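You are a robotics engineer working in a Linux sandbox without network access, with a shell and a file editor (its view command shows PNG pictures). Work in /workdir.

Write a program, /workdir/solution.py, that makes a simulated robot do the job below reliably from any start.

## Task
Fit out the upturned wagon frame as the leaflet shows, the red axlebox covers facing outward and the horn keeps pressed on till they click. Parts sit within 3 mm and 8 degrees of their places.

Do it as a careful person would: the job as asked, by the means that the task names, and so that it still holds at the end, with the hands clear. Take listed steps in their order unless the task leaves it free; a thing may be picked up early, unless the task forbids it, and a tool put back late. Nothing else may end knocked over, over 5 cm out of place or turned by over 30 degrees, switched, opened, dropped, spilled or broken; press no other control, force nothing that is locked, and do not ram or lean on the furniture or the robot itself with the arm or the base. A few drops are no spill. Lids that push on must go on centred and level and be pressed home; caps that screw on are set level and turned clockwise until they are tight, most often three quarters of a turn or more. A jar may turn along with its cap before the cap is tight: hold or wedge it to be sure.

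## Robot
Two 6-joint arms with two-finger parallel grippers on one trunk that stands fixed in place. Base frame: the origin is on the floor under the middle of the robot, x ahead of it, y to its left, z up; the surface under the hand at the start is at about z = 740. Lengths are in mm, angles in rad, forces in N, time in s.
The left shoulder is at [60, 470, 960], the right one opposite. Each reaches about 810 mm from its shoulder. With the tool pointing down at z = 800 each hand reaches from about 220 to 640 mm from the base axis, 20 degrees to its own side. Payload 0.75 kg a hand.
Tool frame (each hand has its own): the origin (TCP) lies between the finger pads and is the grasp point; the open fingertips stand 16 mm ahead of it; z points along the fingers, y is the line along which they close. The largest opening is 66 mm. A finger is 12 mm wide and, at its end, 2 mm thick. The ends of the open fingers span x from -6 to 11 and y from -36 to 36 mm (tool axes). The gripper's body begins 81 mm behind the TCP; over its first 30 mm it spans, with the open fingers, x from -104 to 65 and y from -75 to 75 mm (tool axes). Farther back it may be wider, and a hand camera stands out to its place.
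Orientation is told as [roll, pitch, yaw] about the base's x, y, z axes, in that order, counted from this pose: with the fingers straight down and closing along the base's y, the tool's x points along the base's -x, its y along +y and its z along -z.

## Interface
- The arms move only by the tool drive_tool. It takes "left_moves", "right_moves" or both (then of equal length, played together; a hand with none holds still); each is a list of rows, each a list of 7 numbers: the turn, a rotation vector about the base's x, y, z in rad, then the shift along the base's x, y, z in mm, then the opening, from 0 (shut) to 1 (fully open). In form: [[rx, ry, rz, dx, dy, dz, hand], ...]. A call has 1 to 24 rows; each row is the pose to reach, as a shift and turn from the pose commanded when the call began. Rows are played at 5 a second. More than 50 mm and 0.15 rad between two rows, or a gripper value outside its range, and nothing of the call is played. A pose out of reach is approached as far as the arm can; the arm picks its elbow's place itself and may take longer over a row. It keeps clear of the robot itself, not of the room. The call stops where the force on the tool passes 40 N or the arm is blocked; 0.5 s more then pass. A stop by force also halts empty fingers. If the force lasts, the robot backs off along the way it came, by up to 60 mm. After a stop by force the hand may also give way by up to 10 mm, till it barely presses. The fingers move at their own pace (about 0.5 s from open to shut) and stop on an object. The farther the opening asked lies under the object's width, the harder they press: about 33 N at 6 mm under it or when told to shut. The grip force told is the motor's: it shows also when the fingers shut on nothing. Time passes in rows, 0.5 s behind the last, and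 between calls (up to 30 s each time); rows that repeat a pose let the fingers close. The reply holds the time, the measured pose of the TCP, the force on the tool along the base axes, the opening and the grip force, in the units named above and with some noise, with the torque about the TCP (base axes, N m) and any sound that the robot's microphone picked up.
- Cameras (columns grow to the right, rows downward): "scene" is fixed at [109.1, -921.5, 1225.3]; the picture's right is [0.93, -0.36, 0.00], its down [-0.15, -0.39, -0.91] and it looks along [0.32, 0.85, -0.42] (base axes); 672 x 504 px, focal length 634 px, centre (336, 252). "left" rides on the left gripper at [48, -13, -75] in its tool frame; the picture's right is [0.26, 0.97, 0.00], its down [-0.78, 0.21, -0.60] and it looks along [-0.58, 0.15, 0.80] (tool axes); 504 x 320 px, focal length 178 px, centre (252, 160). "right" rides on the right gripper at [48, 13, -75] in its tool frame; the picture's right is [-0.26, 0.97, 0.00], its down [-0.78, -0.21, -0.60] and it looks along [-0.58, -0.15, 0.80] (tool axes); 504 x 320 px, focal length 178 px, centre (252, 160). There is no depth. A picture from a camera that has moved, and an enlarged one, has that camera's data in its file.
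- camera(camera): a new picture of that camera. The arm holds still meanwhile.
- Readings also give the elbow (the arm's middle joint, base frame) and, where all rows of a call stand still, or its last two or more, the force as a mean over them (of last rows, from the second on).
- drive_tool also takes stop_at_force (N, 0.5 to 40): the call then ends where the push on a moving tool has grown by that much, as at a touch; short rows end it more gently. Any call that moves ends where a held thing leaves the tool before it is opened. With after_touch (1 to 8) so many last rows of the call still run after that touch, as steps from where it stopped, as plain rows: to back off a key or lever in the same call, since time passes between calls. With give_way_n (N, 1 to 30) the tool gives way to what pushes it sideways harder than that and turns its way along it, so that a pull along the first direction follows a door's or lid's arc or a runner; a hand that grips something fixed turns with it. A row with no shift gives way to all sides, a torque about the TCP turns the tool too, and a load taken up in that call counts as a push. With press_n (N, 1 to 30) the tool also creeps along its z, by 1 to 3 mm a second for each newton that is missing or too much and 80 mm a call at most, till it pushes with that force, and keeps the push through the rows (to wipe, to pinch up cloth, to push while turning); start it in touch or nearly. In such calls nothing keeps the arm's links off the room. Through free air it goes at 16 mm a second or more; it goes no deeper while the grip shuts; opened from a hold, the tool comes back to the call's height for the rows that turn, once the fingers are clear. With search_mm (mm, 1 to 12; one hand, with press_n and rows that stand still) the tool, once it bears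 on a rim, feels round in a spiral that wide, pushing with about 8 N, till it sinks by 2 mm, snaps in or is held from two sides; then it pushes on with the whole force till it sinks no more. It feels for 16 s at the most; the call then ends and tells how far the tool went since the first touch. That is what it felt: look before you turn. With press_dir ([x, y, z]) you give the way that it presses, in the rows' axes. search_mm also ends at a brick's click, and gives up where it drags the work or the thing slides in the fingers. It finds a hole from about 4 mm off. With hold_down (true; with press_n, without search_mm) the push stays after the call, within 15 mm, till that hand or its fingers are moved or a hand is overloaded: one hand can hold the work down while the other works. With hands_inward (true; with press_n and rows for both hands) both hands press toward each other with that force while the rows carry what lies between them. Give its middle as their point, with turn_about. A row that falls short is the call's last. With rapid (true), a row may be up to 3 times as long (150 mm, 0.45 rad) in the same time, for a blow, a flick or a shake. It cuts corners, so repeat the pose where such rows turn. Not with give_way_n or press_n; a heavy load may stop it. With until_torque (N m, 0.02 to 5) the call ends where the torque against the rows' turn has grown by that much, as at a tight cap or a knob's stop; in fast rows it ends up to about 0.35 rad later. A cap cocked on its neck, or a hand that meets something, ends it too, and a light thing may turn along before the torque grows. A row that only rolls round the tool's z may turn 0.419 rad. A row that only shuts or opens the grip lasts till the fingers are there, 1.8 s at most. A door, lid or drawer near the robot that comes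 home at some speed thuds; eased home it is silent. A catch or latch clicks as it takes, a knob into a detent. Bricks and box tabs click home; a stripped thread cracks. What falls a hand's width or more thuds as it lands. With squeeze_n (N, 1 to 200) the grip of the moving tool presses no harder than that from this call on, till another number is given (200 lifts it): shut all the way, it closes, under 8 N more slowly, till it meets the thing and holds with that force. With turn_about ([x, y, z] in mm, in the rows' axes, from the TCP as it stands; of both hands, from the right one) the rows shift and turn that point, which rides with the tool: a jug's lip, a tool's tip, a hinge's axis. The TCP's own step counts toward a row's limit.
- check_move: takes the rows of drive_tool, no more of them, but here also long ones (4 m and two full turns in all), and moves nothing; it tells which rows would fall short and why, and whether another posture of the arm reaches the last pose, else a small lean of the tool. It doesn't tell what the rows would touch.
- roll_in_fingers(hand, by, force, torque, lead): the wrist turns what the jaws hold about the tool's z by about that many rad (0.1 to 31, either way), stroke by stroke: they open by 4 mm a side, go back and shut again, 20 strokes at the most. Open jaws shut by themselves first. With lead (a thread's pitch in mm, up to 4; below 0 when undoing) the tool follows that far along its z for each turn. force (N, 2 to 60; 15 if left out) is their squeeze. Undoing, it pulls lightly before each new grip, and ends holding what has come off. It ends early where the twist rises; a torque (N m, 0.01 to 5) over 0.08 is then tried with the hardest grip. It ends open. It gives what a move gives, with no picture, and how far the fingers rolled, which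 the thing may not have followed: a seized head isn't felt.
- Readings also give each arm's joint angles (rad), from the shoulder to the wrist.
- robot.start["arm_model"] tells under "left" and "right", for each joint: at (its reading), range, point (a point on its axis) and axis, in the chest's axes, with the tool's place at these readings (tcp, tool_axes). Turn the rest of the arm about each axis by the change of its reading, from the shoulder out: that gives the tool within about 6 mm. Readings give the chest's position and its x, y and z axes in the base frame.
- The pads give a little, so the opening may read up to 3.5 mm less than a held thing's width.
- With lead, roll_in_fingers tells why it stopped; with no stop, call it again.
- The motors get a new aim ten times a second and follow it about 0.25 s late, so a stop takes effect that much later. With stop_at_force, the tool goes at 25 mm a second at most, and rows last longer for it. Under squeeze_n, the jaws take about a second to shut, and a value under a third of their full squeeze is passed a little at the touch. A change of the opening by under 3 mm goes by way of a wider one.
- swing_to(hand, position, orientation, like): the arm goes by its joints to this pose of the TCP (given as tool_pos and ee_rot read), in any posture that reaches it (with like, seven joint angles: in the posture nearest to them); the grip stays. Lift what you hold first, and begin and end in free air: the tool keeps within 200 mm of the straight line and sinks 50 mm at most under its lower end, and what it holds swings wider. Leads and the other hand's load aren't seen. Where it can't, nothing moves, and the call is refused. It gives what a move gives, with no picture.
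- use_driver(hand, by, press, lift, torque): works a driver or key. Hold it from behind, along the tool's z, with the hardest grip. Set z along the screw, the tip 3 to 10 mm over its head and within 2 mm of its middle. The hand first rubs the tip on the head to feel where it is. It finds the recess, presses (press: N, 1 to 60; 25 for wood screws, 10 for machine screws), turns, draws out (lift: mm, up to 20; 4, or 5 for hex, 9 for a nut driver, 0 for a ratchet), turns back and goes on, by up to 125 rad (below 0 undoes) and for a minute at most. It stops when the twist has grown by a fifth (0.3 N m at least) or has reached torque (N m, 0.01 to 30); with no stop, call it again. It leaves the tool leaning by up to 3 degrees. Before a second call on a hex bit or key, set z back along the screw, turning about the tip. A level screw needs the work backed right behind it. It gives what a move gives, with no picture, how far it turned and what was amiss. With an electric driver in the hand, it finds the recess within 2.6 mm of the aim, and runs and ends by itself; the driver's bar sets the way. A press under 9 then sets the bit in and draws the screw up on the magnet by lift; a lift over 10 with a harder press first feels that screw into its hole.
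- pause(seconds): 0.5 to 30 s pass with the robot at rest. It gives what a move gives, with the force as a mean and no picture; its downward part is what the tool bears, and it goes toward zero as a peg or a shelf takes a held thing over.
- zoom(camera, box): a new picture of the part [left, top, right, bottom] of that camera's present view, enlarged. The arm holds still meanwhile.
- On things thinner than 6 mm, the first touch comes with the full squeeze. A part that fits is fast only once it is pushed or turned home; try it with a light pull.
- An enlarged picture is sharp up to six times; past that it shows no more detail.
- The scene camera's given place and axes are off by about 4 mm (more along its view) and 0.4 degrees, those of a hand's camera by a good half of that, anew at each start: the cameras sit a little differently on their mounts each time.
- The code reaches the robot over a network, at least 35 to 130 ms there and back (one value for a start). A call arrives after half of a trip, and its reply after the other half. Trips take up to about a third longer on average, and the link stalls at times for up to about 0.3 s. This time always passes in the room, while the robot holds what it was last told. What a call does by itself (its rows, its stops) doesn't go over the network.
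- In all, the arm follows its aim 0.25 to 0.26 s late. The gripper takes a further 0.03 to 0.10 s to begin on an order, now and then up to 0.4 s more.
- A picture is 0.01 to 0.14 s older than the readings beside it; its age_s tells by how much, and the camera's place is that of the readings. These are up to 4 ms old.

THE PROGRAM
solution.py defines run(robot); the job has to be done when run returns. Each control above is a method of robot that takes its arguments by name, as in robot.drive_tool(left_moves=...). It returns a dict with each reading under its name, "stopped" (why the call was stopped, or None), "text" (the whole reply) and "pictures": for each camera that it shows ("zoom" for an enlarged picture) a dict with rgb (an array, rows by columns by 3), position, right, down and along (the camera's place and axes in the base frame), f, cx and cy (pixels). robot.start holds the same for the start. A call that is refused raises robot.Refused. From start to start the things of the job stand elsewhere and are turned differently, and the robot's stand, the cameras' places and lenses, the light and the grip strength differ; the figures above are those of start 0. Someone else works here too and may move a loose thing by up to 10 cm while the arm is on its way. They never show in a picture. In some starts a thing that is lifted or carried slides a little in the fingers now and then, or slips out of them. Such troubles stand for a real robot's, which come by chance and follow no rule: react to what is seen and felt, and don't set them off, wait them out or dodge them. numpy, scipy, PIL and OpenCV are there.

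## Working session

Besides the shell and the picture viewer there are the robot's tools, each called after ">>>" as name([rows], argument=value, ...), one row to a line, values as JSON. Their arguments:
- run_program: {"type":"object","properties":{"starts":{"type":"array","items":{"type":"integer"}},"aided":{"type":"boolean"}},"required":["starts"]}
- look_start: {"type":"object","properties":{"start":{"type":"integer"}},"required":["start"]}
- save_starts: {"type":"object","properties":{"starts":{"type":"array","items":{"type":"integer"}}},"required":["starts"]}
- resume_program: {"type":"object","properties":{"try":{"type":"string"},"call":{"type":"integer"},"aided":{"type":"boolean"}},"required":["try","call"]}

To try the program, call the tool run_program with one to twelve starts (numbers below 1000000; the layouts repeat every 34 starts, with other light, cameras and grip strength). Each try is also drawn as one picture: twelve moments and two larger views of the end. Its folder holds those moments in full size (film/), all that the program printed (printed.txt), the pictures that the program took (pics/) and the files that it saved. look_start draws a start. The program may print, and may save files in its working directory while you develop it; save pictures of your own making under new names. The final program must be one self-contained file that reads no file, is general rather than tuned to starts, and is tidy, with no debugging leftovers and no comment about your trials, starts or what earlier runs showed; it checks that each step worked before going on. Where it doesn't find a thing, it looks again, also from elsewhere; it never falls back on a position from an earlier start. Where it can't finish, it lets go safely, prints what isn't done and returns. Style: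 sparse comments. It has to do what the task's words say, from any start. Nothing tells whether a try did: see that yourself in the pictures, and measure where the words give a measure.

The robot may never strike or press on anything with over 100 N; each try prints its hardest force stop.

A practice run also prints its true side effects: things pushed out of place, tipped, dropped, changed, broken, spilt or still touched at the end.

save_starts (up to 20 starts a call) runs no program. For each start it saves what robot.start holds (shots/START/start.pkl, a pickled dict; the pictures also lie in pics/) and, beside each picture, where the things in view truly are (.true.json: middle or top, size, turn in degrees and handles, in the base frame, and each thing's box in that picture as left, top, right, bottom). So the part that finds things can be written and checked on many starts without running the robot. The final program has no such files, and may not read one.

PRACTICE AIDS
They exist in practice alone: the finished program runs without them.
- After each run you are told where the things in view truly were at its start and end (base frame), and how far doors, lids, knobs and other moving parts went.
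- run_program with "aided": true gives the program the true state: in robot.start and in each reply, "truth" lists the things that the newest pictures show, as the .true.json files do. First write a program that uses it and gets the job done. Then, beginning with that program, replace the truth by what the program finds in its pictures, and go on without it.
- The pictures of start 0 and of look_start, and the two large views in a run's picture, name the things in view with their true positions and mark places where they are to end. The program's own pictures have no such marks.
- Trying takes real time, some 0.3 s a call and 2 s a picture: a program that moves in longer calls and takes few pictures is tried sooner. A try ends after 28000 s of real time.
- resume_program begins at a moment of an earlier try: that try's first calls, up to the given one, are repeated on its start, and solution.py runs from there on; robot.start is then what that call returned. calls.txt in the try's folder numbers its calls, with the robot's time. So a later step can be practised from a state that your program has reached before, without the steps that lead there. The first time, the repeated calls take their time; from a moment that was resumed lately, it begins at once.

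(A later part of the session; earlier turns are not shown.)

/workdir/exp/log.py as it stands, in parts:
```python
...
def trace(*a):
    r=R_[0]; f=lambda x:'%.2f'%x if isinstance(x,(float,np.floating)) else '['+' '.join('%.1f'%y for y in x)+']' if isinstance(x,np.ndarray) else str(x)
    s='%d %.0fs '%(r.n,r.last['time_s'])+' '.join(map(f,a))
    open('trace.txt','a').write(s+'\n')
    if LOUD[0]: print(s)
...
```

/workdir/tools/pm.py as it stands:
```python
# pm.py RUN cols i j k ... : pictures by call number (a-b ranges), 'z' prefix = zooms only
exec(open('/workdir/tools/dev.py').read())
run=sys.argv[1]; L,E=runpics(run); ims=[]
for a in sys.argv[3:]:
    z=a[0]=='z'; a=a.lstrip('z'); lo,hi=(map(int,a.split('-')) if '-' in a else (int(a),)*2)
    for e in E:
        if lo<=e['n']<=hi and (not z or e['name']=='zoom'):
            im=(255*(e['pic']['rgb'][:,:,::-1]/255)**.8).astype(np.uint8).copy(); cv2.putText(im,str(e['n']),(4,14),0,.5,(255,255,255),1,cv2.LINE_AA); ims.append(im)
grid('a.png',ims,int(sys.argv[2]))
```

```bash
cd /workdir; cat > tools/t.sh <<'EOF'
#!/bin/bash
# t.sh RUN a b : trace lines for calls a..b
awk -v a=$2 -v b=$3 '$1>=a && $1<=b {$2=""; print}' /workdir/runs/$1/trace.txt | cut -c1-${4:-120}
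EOF
chmod +x tools/t.sh; tools/t.sh 029_start0 322 345; echo; tools/t.sh 029_start0 510 535; echo; tools/t.sh 029_start9 305 345; python tools/pm.py 029_start0 3 z1-24 525 526
```

```text
324  inspect axlebox 0.91 [438.1 -400.5 760.0] 0.15
324  aside axlebox [305.7 -151.2 750.1] 3.14
326  before pick axlebox 0.89 [0.2 0.9 0.6] 1.42
331  glided [0.2 0.2 0.3] 402.76
334  at pick [-1.3 -1.0 -0.1] [-0.1 0.4 -0.0]
335  width 26.30 27 32.70
337  in hand 0.27 [4.0 0.6 1.4] [-3.0 12.0 -0.3]
338  TROUBLE right arm: stopped in row 1 (right hand): the held thing left the tool; the commanded pose is now the measu
338  saved S338
344  find frame 0.84 789 [-0.5 -0.1 0.4] [0.1 0.1 0.1]
344  saved S344
344  saved S344

510  frame 0.63 [-0.4 0.4 0.4] [0.2 -0.4 -0.3]
510  in hand 0.81 [0.0 -0.0 -0.1] [0.1 -0.4 0.2]
515  glided [-0.6 -0.1 0.5] 570.46
517  frame 0.82 [-1.0 0.0 0.1] [-0.1 -0.0 0.3]
517  in hand 0.73 [0.0 0.0 -0.1] [0.1 -0.2 -0.1]
517  lined up [17.2 -0.8 -0.2] [0.1 0.2 0.4]
518  press [-13.2 -0.1 -0.6] 0.00 11.42
519  press [-13.1 0.3 -0.7] 0.66 13.40
520  press [-13.2 1.5 0.4] 3.67 16.24
521  press [-13.0 1.5 0.7] 6.62 17.08
522  press [-13.1 1.9 1.4] 9.66 19.54
523  press [9.4 -8.2 0.2] 7.57 15.22
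526  frame 0.23 [-6.4 3.5 0.5] [-0.3 0.1 -0.0]
526  TROUBLE the frame has been moved
526  saved S526
528  TROUBLE left arm: stopped in row 5 (left hand): the force on the tool passed its limit at 40 N (the readings are fr
528  saved S528
531  TROUBLE left arm: stopped in row 6 (left hand): the force on the tool passed its limit at 40 N (the readings are fr

307  frame 0.83 [0.4 -0.3 2.1] [0.5 -0.7 0.1]
307  in hand 0.88 [-0.1 0.0 0.1] [-0.0 -0.5 0.1]
312  glided [-0.5 0.2 -1.1] 584.96
317  glided [-0.6 -0.6 0.2] 584.96
319  frame 0.79 [-0.3 -0.2 -0.0] [-0.0 -0.1 -0.1]
319  in hand 0.84 [0.1 -0.1 -0.2] [0.1 0.3 0.0]
319  lined up [17.1 -0.3 -0.3] [0.0 0.8 -0.5]
320  press [-14.5 0.0 0.7] 0.05 9.54
321  press [-14.3 0.5 0.3] 0.54 8.74
322  press [-13.2 0.4 -0.5] 3.34 5.35
323  press [-12.9 0.8 -0.1] 6.29 10.15
324  press [-12.9 1.2 0.8] 9.29 13.51
325  press [6.9 -2.4 0.1] 8.76 8.26
328  frame 0.20 [-0.1 -2.1 -0.2] [-0.0 -0.1 2.5]
328  TROUBLE the frame has been moved
328  saved S328
330  TROUBLE left arm: stopped in row 6 (left hand): the force on the tool passed its limit at 40 N (the readings are fr
330  saved S330
336  find frame 0.85 867 [0.3 6.6 -0.1] [0.1 -0.1 -1.0]
338  in hand 0.82 [-1.1 -0.0 0.3] [-0.2 -3.9 0.0]
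344  glided [-2.6 -0.2 -0.1] 579.60
345  press [-2.3 2.1 3.1] 0.37 3.10
```

View /workdir/tmp/a.png

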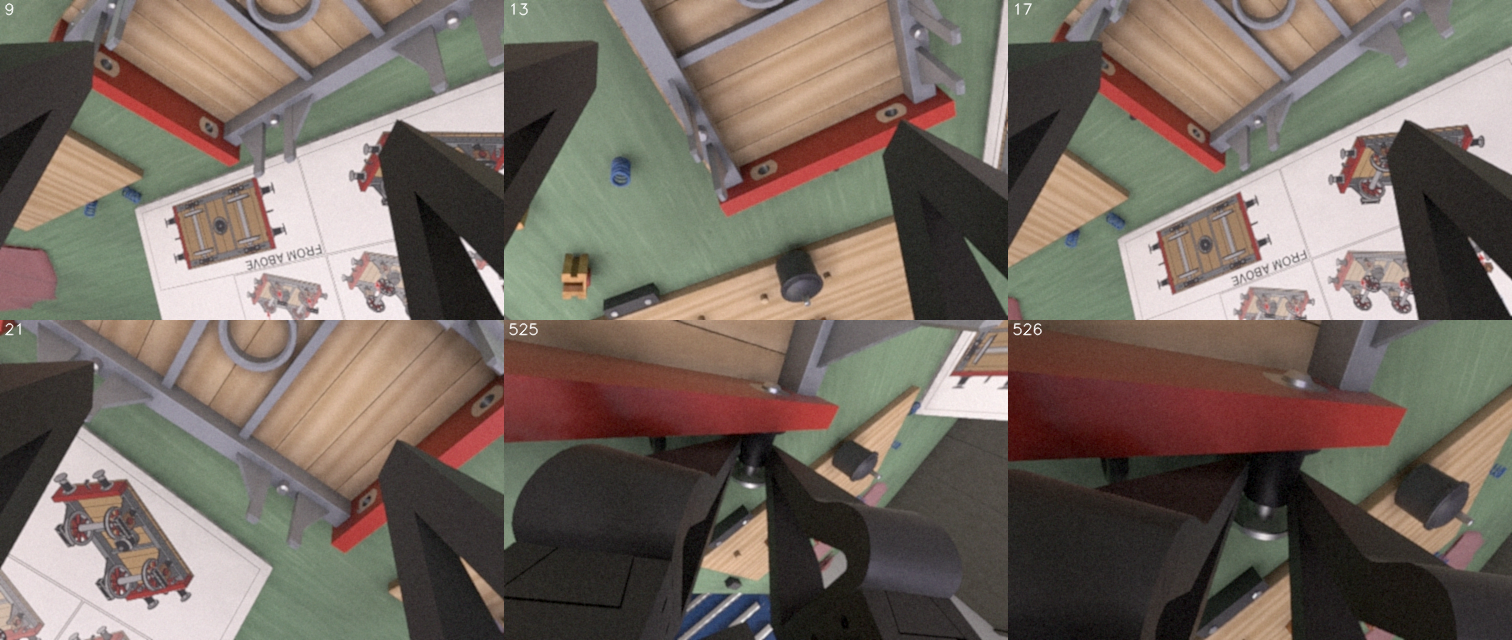

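```bash
cd /workdir && wc -l src/*.py exp/*.py tools/* && ls
```

```text
   199 src/a_geom.py
   111 src/b_parts.py
   277 src/c_vision.py
   244 src/d_arm.py
    54 src/e_calibration.py
   271 src/f_finding.py
    82 src/g_bench.py
   213 src/h_worker.py
   107 src/i_grips.py
   141 src/i_room.py
   206 src/j_handler.py
   173 src/k_fitter.py
    41 exp/base.py
    16 exp/e1.py
    16 exp/e10.py
     3 exp/e11.py
    35 exp/e12.py
     7 exp/e13.py
     7 exp/e14.py
    10 exp/e15.py
    16 exp/e16.py
     5 exp/e17.py
    30 exp/e2.py
    39 exp/e3.py
    30 exp/e4.py
    16 exp/e5.py
     6 exp/e6.py
    13 exp/e7.py
    17 exp/e8.py
    18 exp/e9.py
    14 exp/full.py
    61 exp/log.py
    19 tools/b1.py
     5 tools/b2.py
    33 tools/cal1.py
    25 tools/cal2.py
    29 tools/cal3.py
    28 tools/cal4.py
    34 tools/cal5.py
    11 tools/cmds.py
    99 tools/dev.py
    24 tools/kin.py
    21 tools/kp.py
    20 tools/layouts.py
    20 tools/loc1.py
    14 tools/loc2.py
    40 tools/m2.py
    24 tools/m3.py
    45 tools/m4.py
    26 tools/m_fing.py
    36 tools/m_frame.py
    50 tools/m_parts.py
     9 tools/mkB.py
    13 tools/mont.py
    22 tools/off.py
    20 tools/plot.py
     9 tools/pm.py
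    14 tools/steps.py
     8 tools/sub.py
     3 tools/t.sh
    11 tools/ws1.py
  3190 total
build.py
exp
pics
runs
shots
solution.py
src
start0
tmp
tools
```

```bash
cd /workdir && cat src/a_geom.py src/b_parts.py src/d_arm.py
```

```text
import copy
import itertools
from collections import Counter
from functools import cache, cached_property

import cv2
import numpy as np
from scipy import ndimage
from scipy.optimize import least_squares, nnls
from scipy.spatial import ConvexHull
from scipy.spatial.transform import Rotation

# ---------------------------------------------------------------- poses

X, Y, Z = np.eye(3)
DEG = np.pi / 180
norm = np.linalg.norm
RANDOM = np.random.default_rng(0)


def unit(v):
    return v / np.maximum(norm(v, axis=-1, keepdims=True), 1e-12)


def rot(vector):
    return cv2.Rodrigues(np.asarray(vector, float))[0]


def rotvec(R):
    return Rotation.from_matrix(R).as_rotvec()


def pose(p=(0, 0, 0), R=np.eye(3)):
    T = np.eye(4)
    T[:3, :3], T[:3, 3] = R, p
    return T


def inv(T):
    return pose(-T[:3, :3].T @ T[:3, 3], T[:3, :3].T)


def at(T, points):
    return np.asarray(points, float) @ T[:3, :3].T + T[:3, 3]


def shifted(T, by):
    return pose(T[:3, 3] + by, T[:3, :3])


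def moved(T, step):
    """T shifted by step[:3] and turned about its own origin by step[3:]."""
    return pose(T[:3, 3] + step[:3], rot(step[3:]) @ T[:3, :3])


def step_to(A, B):
    return np.r_[B[:3, 3] - A[:3, 3], rotvec(B[:3, :3] @ A[:3, :3].T)]


def wrap(a):
    return (a + np.pi) % (2 * np.pi) - np.pi


def heading(v):
    return np.arctan2(v[1], v[0])


def angle(a, b):
    return np.arccos(np.clip(unit(a) @ unit(b), -1, 1))


# ---------------------------------------------------------------- shapes

def box(x, y, z):
    return np.array(list(itertools.product(x, y, z)), float)


def circle(r, z, n=32):
    a = np.arange(n) * 2 * np.pi / n
    return np.c_[r * np.cos(a), r * np.sin(a), np.full(n, z)]


def lathe(*profile, n=32):
    return np.vstack([circle(r, z, n) for r, z in profile])


def crossing(low, high, eye, rays):
    """The indices of the rays that pass through a box."""
    rays = np.where(np.abs(rays) < 1e-9, 1e-9, rays)
    a, b = (low - eye) / rays, (high - eye) / rays
    return np.flatnonzero(np.minimum(a, b).max(1) <= np.maximum(a, b).min(1))


class Solid:
    """The convex hull of some points."""

    def __init__(self, points, paint):
        hull = ConvexHull(points)
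        self.paint = paint
        self.corners = points[hull.vertices]
        self.low, self.high = points.min(0), points.max(0)
        self.planes = hull.equations[np.unique(np.round(hull.equations, 4) + 0.0, axis=0, return_index=True)[1]]
        self.faces = points[hull.simplices]
        self.edges = []
        for i, (corners, neighbours) in enumerate(zip(hull.simplices, hull.neighbors)):
            for k, j in enumerate(neighbours):
                n1, n2 = hull.equations[[i, j], :3]
                if i < j and n1 @ n2 < 0.99999:
                    self.edges.append((*points[np.delete(corners, k)], n1, n2))

    def distance(self, points):
        return (points @ self.planes[:, :3].T + self.planes[:, 3]).max(1)

    def entry(self, eye, rays, grow=0.0):
        """Where along each ray the solid begins, in ray lengths; inf for a miss."""
        out = np.full(len(rays), np.inf)
        near = crossing(self.low - grow, self.high + grow, eye, rays)
        if len(near):
            speed = rays[near] @ self.planes[:, :3].T
            speed[np.abs(speed) < 1e-9] = 1e-9
            t = (grow - self.planes[:, 3] - self.planes[:, :3] @ eye) / speed
            first = np.where(speed < 0, t, -np.inf).max(1)
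            last = np.where(speed > 0, t, np.inf).min(1)
            out[near] = np.where((first < last) & (last > 0), first, np.inf)
        return out


class Shape:
    """Convex solids, with points along all edges that a camera may see."""

    def __init__(self, solids, loops=(), spacing=0.5):
        self.solids = [Solid(np.asarray(points, float), paint) for points, paint in solids]
        self.corners = np.vstack([s.corners for s in self.solids])
        self.hull = self.corners[ConvexHull(self.corners).vertices]
        self.low, self.high = self.hull.min(0), self.hull.max(0)
        self.bounds = box(*zip(self.low, self.high))
        edges = [(*e, k) for k, s in enumerate(self.solids) for e in s.edges]
        edges += [(a, b, n, n, -1) for loop, n in loops for a, b in zip(loop, np.roll(loop, 1, 0))]
        a, b, n1, n2, owner = (np.array(column) for column in zip(*edges))
        count = np.ceil(norm(b - a, axis=1) / spacing).astype(int)
        e = np.repeat(np.arange(len(a)), count)
        part = np.concatenate([(np.arange(n) + 0.5) / n for n in count])
        P, along = a[e] + (b - a)[e] * part[:, None], unit(b - a)[e]
        keep = (owner[e] < 0) | ~self._seams(P, along, n1[e], n2[e], owner[e])
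        e = e[keep]
        self.P, self.along, self.n1, self.n2, self.owner = P[keep], along[keep], n1[e], n2[e], owner[e]
        self.length = (norm(b - a, axis=1) / count)[e]
        self.round = ((self.n1 * self.n2).sum(1) > 0.94) & (self.owner >= 0)
        self.rank = np.arange(len(e)) * 0.618034 % 1

    def _seams(self, P, along, n1, n2, owner):
        """Edge points that are buried, or where a face runs on flush in the same paint."""
        seam = np.zeros(len(P), bool)
        paints = np.array([s.paint for s in self.solids])[owner]
        for k, solid in enumerate(self.solids):
            near = np.flatnonzero((owner != k) & ((P > solid.low - 0.1) & (P < solid.high + 0.1)).all(1))
            seam[near] |= solid.distance(P[near] + 0.02 * unit(n1[near] + n2[near])) < 0
            for n, other in ((n1[near], n2[near]), (n2[near], n1[near])):
                on = np.cross(n, along[near])
                beyond = P[near] + 0.05 * on * np.sign((on * other).sum(1))[:, None]
                flush = (solid.distance(beyond - 0.01 * n) < 0) & (solid.distance(beyond + 0.01 * n) > 0)
                seam[near] |= flush & (paints[near] == solid.paint)
        return seam

    def outline(self, eye):
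        """Edge points turned toward the eye: indices and places."""
        to_eye = eye - self.P
        f1, f2 = (to_eye * self.n1).sum(1) > 0, (to_eye * self.n2).sum(1) > 0
        i = np.flatnonzero(np.where(self.round, f1 != f2, f1 | f2))
        return i, self.P[i]

    def hides(self, eye, points, grow=-0.03):
        hidden = np.zeros(len(points), bool)
        near = crossing(self.low - grow, self.high + grow, eye, points - eye)
        if len(near):
            rays = points[near] - eye
            first = np.min([solid.entry(eye, rays, grow) for solid in self.solids], 0)
            hidden[near] = first < 1 - 0.1 / norm(rays, axis=1)
        return hidden

    def skin(self, spacing):
        """Points all over the surface."""
        points = [self.corners]
        for a, b, c in np.vstack([solid.faces for solid in self.solids]):
            n = int(1.5 * max(norm(b - a), norm(c - a), norm(c - b)) / spacing) + 1
            i, j = np.triu_indices(n + 1)
            points.append(a + np.outer(i / n, b - a) + np.outer((j - i) / n, c - a))
        points = np.vstack(points)
        return points[np.unique(np.round(points / spacing), axis=0, return_index=True)[1]]

    def distance(self, points, reach=30.0):
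        out = np.full(len(points), float(reach))
        for solid in self.solids:
            gap = norm(np.maximum(0, np.maximum(solid.low - points, points - solid.high)), axis=1)
            near = np.flatnonzero(gap < np.maximum(out, 1e-6))
            if len(near):
                d = solid.distance(points[near])
                out[near] = np.minimum(out[near], np.where(gap[near] > 0, np.maximum(d, gap[near]), d))
        return out
# ---------------------------------------------------------------- the kit and the gripper, in mm

SIGNS = list(itertools.product((1, -1), repeat=2))
ORDER = ("buffer", "cylinder", "spring", "axlebox", "wheelset", "keep")
AXLE, SIDE, END = 65.0, 66.0, 125.0


def frame_shape():
    solids = [(box((-END, END), (-78, 78), (0, 6)), "wood"), (lathe((20.4, 6), (20.4, 15)), "grey")]
    loops = [(circle(16.4, 15.01), Z)]
    for s in (1, -1):
        solids += [(box((s * 113, s * END), (-78, 78), (6, 34)), "red"),
                   (box((-113, 113), (s * 59, s * 73), (6, 22)), "grey"),
                   (box((s * 24, s * 30), (-59, 59), (6, 15)), "grey"),
                   (box((s * END, s * 142), (-2, 2), (8, 22)), "black")]
    for s, t in SIGNS:
        seat = np.array([s * AXLE, t * SIDE, 0])
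        solids.append((lathe((3.7, 22), (3.7, 28.8), (2.5, 30), n=20) + seat, "steel"))
        loops += [(circle(r, 0)[:, [2, 0, 1]] + [s * (END + 0.05), t * 44, 20], s * X) for r in (5.7, 9.2)]
        for k in (1, -1):
            horn = [box((k * 10.4, k * 18), (-2, 2), (22, 65.5)), box((k * 11.6, k * 16.8), (-0.8, 0.8), (68,))]
            stay = [box((k * 18, k * 36.1), (-1.55, 1.55), (22,)), box((k * 18,), (-1.55, 1.55), (52,))]
            solids += [(np.vstack(horn) + seat, "grey"), (np.vstack(stay) + seat, "grey")]
    return Shape(solids, loops, spacing=1.0)


def axlebox_shape():
    solids = [(box((-3.35, 3.35), (-8, 8), (-10, -1.2)), "bronze"),
              (box((-5.55, 5.55), (6.2, 8), (-1.2, 10)), "bronze"),
              (lathe((6.4, 8), (6.4, 9.6), (5.7, 10.6))[:, [0, 2, 1]] + Z, "red")]
    for s in (1, -1):
        cheek = [box((s * 3.35, s * 10), (-8, 8), (-10, 6.4)), box((s * 5.55, s * 10), (-8, 8), (10,))]
        solids.append((np.vstack(cheek), "bronze"))
    for s, t in SIGNS:
        lip = [box((s * 10, s * 13.5), (t * 2.45, t * 8), (-7.5, 10)), box((s * 10, s * 13.5), (t * 3.9, t * 8), (-10,))]
        solids.append((np.vstack(lip), "bronze"))
    return Shape(solids)


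def wheelset_shape():
    solids, loops = [(lathe((6, -41.7), (6, 41.7)), "steel")], []
    for s in (1, -1):
        solids += [(lathe((31.3, s * 41.7), (31.3, s * 43.2), n=64), "steel"),
                   (lathe((29.2, s * 43.2), (28.4, s * 50.4), n=64), "wheel"),
                   (lathe((6, s * 50.4), (6, s * 56.4)), "steel"),
                   (lathe((2.9, s * 56.4), (2.9, s * 70.8), n=20), "steel")]
        loops += [(circle(24.8, s * 41.69, 64), -s * Z), (circle(24.8, s * 50.41, 64), s * Z)]
    return Shape(solids, loops, spacing=1.0)


def finger_shape(side):
    def section(x, y, z):
        return box(x, np.array(y) * side, (z,))

    tip, neck = section((-1.6, 8.46), (0, 1.46), 16), section((-21.25, 18.82), (5.5, 26.1), -38)
    bulge = [section((-24, 27), (6, 28), -43), section((-29, 30), (7, 29), -52), section((-25, 25), (8, 29), -63)]
    return Shape([(np.vstack([tip, neck]), "black"), (np.vstack([neck, *bulge]), "black"),
                  (box((-22, 22), (8 * side, 29 * side), (-80, -63)), "black")], spacing=0.7)


FRAME = frame_shape()
SHAPES = {
    "buffer": Shape([(lathe((2.7, -27.5), (4, -26.2), (4, -12)), "steel"), (lathe((12, -12), (12, -10)), "black"),
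                     (lathe((8.25, -10), (7.6, 10)), "black"), (lathe((5, 10), (5, 17.4)), "steel"),
                     (lathe((12, 17.4), (12, 19.5)), "steel")]),
    "cylinder": Shape([(lathe((14.5, -16), (16, -14.5), (16, 9), n=48), "black"),
                       (lathe((17.4, 9), (17.4, 11), n=48), "black"),
                       (lathe((15, 11), (15, 15), (2.5, 18)), "black"), (lathe((2.5, 18), (2.5, 26), n=20), "steel")]),
    "spring": Shape([(lathe((5.2, -8.8), (5.7, -8), (5.7, 8), (5.2, 8.8), n=24), "blue")]),
    "axlebox": axlebox_shape(),
    "wheelset": wheelset_shape(),
    "keep": Shape([(box((-22, 22), (-6, 6), (-6, 6)), "black")]
                  + [(lathe((3.1, 6), (3.1, 7.2), (2.4, 8.1), n=6) + s * 14.4 * X, "steel") for s in (1, -1)]),
}
BOARD = Shape([(box((-150, 150), (-110, 110), (0, 10)), "wood")], spacing=2.0)
BOARD_TOP = Shape([(box((-148.5, 148.5), (-108.5, 108.5), (9.9, 10)), "wood")], spacing=20.0)
PEGS = Shape([(lathe((4.5, 10), (4.5, 18), n=8) + [x, 74.5, 0], "wood") for x in (55, -3.5, -62, -120.5)], spacing=4.0)
LEAFLET = Shape([(np.vstack([box((0, 230), (-212, 212), (0,)), box((147,), (-212, 212), (267,))]), "white")], spacing=20.0)
FINGERS = {side: finger_shape(side) for side in (1, -1)}
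PALM = Shape([(box((-33, 33), (-76, 76), (-110, -79)), "black"), (box((-40, 26), (-28, 28), (-215, -110)), "black"),
              (box((33, 66), (-27, 27), (-98, -72)), "black"), (box((-114, -40), (-23, 23), (-150, -100)), "black")],
             spacing=4.0)


def places(kind):
    """Where the parts of a kind end, in the frame's axes."""
    if kind == "buffer":
        return [pose((s * (END + 12), t * 44, 20), rot(s * 90 * DEG * Y)) for s, t in SIGNS]
    if kind == "cylinder":
        return [pose((0, 0, 22))]
    if kind == "wheelset":
        return [pose((s * AXLE, 0, 51.7), rot(90 * DEG * X)) for s in (1, -1)]
    height = {"spring": 31, "axlebox": 50, "keep": 67}[kind]
    return [pose((s * AXLE, t * SIDE, height), rot((t < 0) * np.pi * Z)) for s, t in SIGNS]


PLACES = {kind: places(kind) for kind in SHAPES}


def fingers_at(T, width):
    return [(shape, T @ pose(side * width / 2 * Y)) for side, shape in FINGERS.items()]


FINGER_SKINS = {side: np.vstack([fine[fine[:, 2] > -12], coarse[coarse[:, 2] <= -12]])
                for side, shape in FINGERS.items() for fine, coarse in [(shape.skin(2.5), shape.skin(5))]}
PALM_SKIN = PALM.skin(12)
SKINS = {kind: shape.skin(5) for kind, shape in SHAPES.items()}


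def finger_skin(width):
    return np.vstack([skin + side * width / 2 * Y for side, skin in FINGER_SKINS.items()])
# ---------------------------------------------------------------- arms

DOWN = np.diag([-1.0, 1.0, -1.0])
OPEN = 66.0
TRUNK = 215.0


class Trouble(Exception):
    """A step did not work out; the scene has to be looked at anew."""


def about_z(a):
    c, s = np.cos(a), np.sin(a)
    return np.array([[c, -s, 0], [s, c, 0], [0, 0, 1]])


def about_y(a):
    c, s = np.cos(a), np.sin(a)
    return np.array([[c, 0, s], [0, 1, 0], [-s, 0, c]])


class Arm:
    """One arm. Poses are true ones: the readings corrected by the joints' offsets."""

    LOW = np.array([-2.9, -1.7, 0.0, -2.9, 0.3, -2.9])
    HIGH = np.array([2.9, 1.17, 3.0, 2.9, 2.1, 2.9])

    def __init__(self, robot, name):
        self.robot, self.name = robot, name
        self.side = 1 if name == "left" else -1
        model = robot.start["arm_model"][name]
        joints = np.array([model["point"][i] for i in (1, 3, 5)] + [model["tcp"]])
        self.shoulder = joints[0] + np.round(robot.start["chest position"])
        self.upper, self.fore, self.hand = norm(np.diff(joints, axis=0), axis=1)
        self.crank = model["at"][3] - angle(joints[1] - joints[0], joints[2] - joints[1])
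        self.offsets = np.zeros(6)
        self.opening = OPEN
        self.gains = np.ones(3)
        self.load = None
        self.note(robot.start)
        self.aim = self.q.copy()
        self.synced = False
        self.lens = robot.start["pictures"][name]
        self.mount = self.told_mount = inv(self.T) @ camera_pose(self.lens)
        self.told_shift = np.zeros(3)

    def forward(self, q):
        R = about_z(q[0])
        p = self.shoulder + R @ about_y(q[1] + self.crank)[:, 2] * self.upper
        R = R @ about_y(q[1] + q[2])
        p = p + R[:, 2] * self.fore
        R = R @ about_z(q[3]) @ about_y(q[4]) @ about_z(q[5])
        return pose(p + R[:, 2] * self.hand, R)

    def wrist(self, T):
        return T[:3, 3] - T[:3, 2] * self.hand - self.shoulder

    def joints(self, T):
        w = self.wrist(T)
        bend = np.arccos(np.clip((w @ w - self.upper ** 2 - self.fore ** 2) / (2 * self.upper * self.fore), -1, 1))
        lift = (np.arctan2(norm(w[:2]), w[2])
                - np.arctan2(self.fore * np.sin(bend), self.upper + self.fore * np.cos(bend)))
        M = (about_z(heading(w)) @ about_y(lift + bend)).T @ T[:3, :3]
        return np.array([heading(w), lift - self.crank, bend + self.crank,
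                         heading(M[:, 2]), np.arccos(np.clip(M[2, 2], -1, 1)), np.arctan2(M[2, 1], -M[2, 0])])

    def reaches(self, T, spare=0.0):
        wrist = self.wrist(T)
        if norm(wrist) > self.upper + self.fore - 10 - spare or wrist[0] + self.shoulder[0] < TRUNK:
            return False
        q = self.joints(T) - self.offsets
        margin = spare * np.array([0, 0.003, 0, 0.01, 0.005, 0.01])
        return bool(((q > self.LOW + margin) & (q < self.HIGH - margin)).all())

    def strain(self, poses):
        """How awkward each of many poses is."""
        wrists = poses[:, :3, 3] - poses[:, :3, 2] * self.hand - self.shoulder
        stretch, tilt = norm(wrists, axis=1), np.arccos(np.clip(-poses[:, 2, 2], -1, 1))
        spare, slope = self.upper + self.fore - 10 - stretch, np.arccos(wrists[:, 2] / stretch)
        upper, fore = (np.arccos(np.clip((stretch ** 2 + a ** 2 - b ** 2) / (2 * a * stretch), -1, 1))
                       for a, b in ((self.upper, self.fore), (self.fore, self.upper)))
        forearms = unit(wrists * [1, 1, 0]) * np.sin(slope + fore)[:, None] + np.outer(np.cos(slope + fore), Z)
        bent = np.arccos(np.clip((forearms * poses[:, :3, 2]).sum(1), -1, 1)) - self.offsets[4]
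        cost = (np.maximum(80 - spare, 0) / 40) ** 2 + (np.maximum(300 - stretch, 0) / 80) ** 2 + (tilt / (40 * DEG)) ** 2
        within = (slope - upper - self.crank - self.offsets[1] < self.HIGH[1] - 0.01) & (bent > self.LOW[4] + 0.02)
        return np.where(within & (spare > 2) & (tilt < 62 * DEG), cost, np.inf)

    def drawn_in(self, T):
        """The pose, shifted toward the shoulder if it lies too far out."""
        w = self.wrist(T)
        limit = np.sqrt(max((self.upper + self.fore - 20) ** 2 - w[2] ** 2, 1))
        return shifted(T, -unit(w * [1, 1, 0]) * max(norm(w[:2]) - limit, 0))

    @property
    def T(self):
        return self.forward(self.q + self.offsets)

    def note(self, reply):
        R = Rotation.from_euler("xyz", reply[self.name + "_ee_rot"]).as_matrix() @ DOWN
        self.q = self.joints(pose(reply[self.name + "_tool_pos"], R))
        self.width = reply[self.name + "_gripper_width"]
        self.force = np.array(reply[self.name + "_ft_force"])
        self.reply = reply

    def lead(self, q, way):
        """What to add to the joints' aims for the arm's weight and for friction along the way they turn."""
        elbow = self.upper * np.sin(q[1] + self.crank)
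        wrist = self.fore * np.sin(q[1] + q[2])
        tool = self.hand * (about_y(q[1] + q[2]) @ about_z(q[3]) @ about_y(q[4]))[0, 2]
        sag = 1e-5 * np.array([0, 4.3 * elbow + 3.9 * wrist + 1.3 * tool, 2.6 * wrist + tool, 0, 0, 0])
        friction = 0.53 * np.abs(sag) + [0.002, 0.005, 0.005, 0.003, 0.003, 0.002]
        return way * friction - sag

    def play(self, aims, **options):
        """Sends the joints through these aims."""
        if not self.synced:
            self.sync()
        queue = []
        for p, q in zip([self.aim] + aims, aims):
            step = step_to(self.forward(p), self.forward(q))
            queue += list(np.linspace(p, q, 2 + int(max(norm(step[:3]) / 42, norm(step[3:]) / 0.13)))[1:])
        while queue:
            batch, queue = queue[:24], queue[24:]
            steps = [step_to(self.forward(self.aim), self.forward(q)) for q in batch]
            rows = [[*s[3:].tolist(), *s[:3].tolist(), float(self.opening / OPEN)] for s in steps]
            self.note(self.robot.drive_tool(**{self.name + "_moves": rows}, **options))
            self.aim = batch[-1]
            if self.reply["stopped"] or any("out of reach" in key for key in self.reply):
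                self.synced = False
                raise Trouble(f"{self.name} arm: {self.reply['stopped'] or 'out of reach'}")

    def sync(self):
        """Makes the commanded pose a known one, as it is not after a stop."""
        self.aim = self.q + self.lead(self.q, 0)
        T = self.forward(self.aim)
        turn = Rotation.from_matrix(T[:3, :3] @ DOWN).as_euler("xyz")
        self.note(self.robot.swing_to(hand=self.name, position=T[:3, 3].tolist(), orientation=turn.tolist()))
        self.synced = True

    def path(self, start, goal, mm=20.0, degrees=5.0):
        """Joint angles along a straight line; the last joint turns the way its limits allow."""
        first, last = self.joints(start)[5], self.joints(goal)[5]
        a, b = start[:3, 2], goal[:3, 2]
        step = np.r_[goal[:3, 3] - start[:3, 3], unit(np.cross(a, b)) * angle(a, b)]
        roll = last - first - wrap(heading(self.wrist(goal)) - heading(self.wrist(start)))
        n = int(max(norm(step[:3]) / mm, np.hypot(angle(a, b), roll) / (degrees * DEG))) + 1
        return [np.r_[self.joints(moved(start, step * t))[:5], first + (last - first) * t] - self.offsets
                for t in np.arange(1, n + 1) / n]

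    def follow(self, path, **options):
        self.play([q + self.lead(q, np.clip((q - p) / 0.001, -1, 1)) for p, q in zip([self.q] + path, path)], **options)

    def line(self, goal, mm=20.0, degrees=5.0, **options):
        self.follow(self.path(self.T, goal, mm, degrees), **options)

    def nudge(self, shift, mm=4.0):
        """Shifts the commanded pose. Any turn of it would scatter the tool by a millimetre."""
        start, n = self.forward(self.aim), int(norm(shift) / mm) + 1
        self.play([self.joints(shifted(start, shift * (i + 1) / n)) for i in range(n)])

    def softness(self, way):
        """How far the waist (rad) and the tool (mm) give way to a newton."""
        lever = np.cross(self.T[:3, 3] - self.shoulder, way)[2]
        return lever / 9e4, 0.6 + lever ** 2 / 9e4

    def shove(self, way, newtons):
        """Pushes harder on what holds the tool back, without pushing sideways."""
        aim = self.joints(shifted(self.forward(self.aim), 0.6 * newtons * way))
        aim[0] += newtons * self.softness(way)[0]
        self.play([(self.aim + aim) / 2, aim])

    def course(self, goal, way):
        """The directions in which the three big joints carry the tool as it goes this way, and the slant
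        that keeps all three of them turning."""
        q = self.joints(goal)
        levers = unit(np.array([self.wrist(self.forward(q + 1e-4 * e)) - self.wrist(goal) for e in np.eye(6)[:3]])).T
        shares = np.linalg.solve(levers, way)
        levers *= np.where(shares > [0.02, -0.1, -0.1], 1, -1)
        slanted = levers @ np.maximum(abs(shares), (0.16, 0.45, 0.45))
        return levers, slanted / (slanted @ way) - way

    def creep(self, goal, way, gain=0.7, most=15.0):
        """A step toward the goal in which no joint turns back against its friction. Gives its length along the way."""
        levers, miss = self.course(goal, way)[0], (goal - self.T)[:3, 3]
        wanted = way * np.clip(miss @ way, 0, most) + np.clip(gain * (miss - way * (miss @ way)), -3.5, 3.5)
        step = levers @ nnls(levers, wanted)[0]
        self.nudge(step)
        return step @ way

    def glide(self, goal, way, length=14.0):
        """Comes in on the goal with the play of all joints taken up. Tells how far beside it the tool ends."""
        slant = self.course(goal, way)[1]
        gate, next_ = (self.joints(shifted(goal, -way * (length - d) - slant * (min(length, 16) - d))) for d in (0, 1))
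        turning = np.clip((next_ - gate) / 0.0002, -1, 1)
        run_up = gate - turning * [0.006, 0.016, 0.016, 0.004, 0.02, 0]
        self.follow(self.path(self.T, self.forward(run_up)) + list(np.linspace(run_up, gate, 5)[1:] - self.offsets))
        for left in (24, 14, 9, 5, 2, 0):
            if left < length - 2:
                self.creep(shifted(goal, -way * left - slant * min(0.85 * left, 14)), way, 0.75)
        miss = (self.T - goal)[:3, 3]
        trace("glided", miss @ about_z(heading(self.wrist(goal))), norm(self.wrist(goal)))
        return norm(np.cross(miss, way))

    def jaws(self, opening, rows=2, **options):
        self.opening = min(opening, OPEN)
        if not self.synced:
            self.sync()
        self.play([self.aim] * rows, **options)

    def rest(self, seconds=0.5):
        self.note(self.robot.pause(seconds=seconds))
        return self.forward(self.q)

    def camera(self, T=None):
        """The hand camera's geometry with the tool at T."""
        return View(self.lens, (self.T if T is None else T) @ self.mount)

    def look(self, pixel=None, zoom=1.0):
        """A picture, enlarged about the pixel if one is given."""
        if pixel is None:
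            picture = self.robot.camera(camera=self.name)["pictures"][self.name]
        else:
            size = np.array(self.lens["rgb"].shape[1::-1])
            half = size / zoom / 2
            middle = np.clip(pixel, half, size - half)
            corners = np.round(np.r_[middle - half, middle + half]).astype(int)
            picture = self.robot.zoom(camera=self.name, box=corners.tolist())["pictures"]["zoom"]
        view = self.view(picture)
        self.q = view.q
        return view

    def view(self, picture):
        q = self.joints(shifted(camera_pose(picture), -self.told_shift) @ inv(self.told_mount))
        T = self.forward(q + self.offsets)
        view = View(picture, T @ self.mount, fingers_at(T, self.width), self.gains)
        view.source, view.q = picture, q
        return view

    def look_at(self, point, span):
        """A picture that shows about span mm around the point."""
        camera = self.camera()
        depth = (point - camera.eye) @ camera.T[:3, 2]
        zoom = camera.size[1] / camera.f * depth ** 2 / norm(point - camera.eye) / span
        return self.look(camera.project(point), np.clip(zoom, 1, 6))
```

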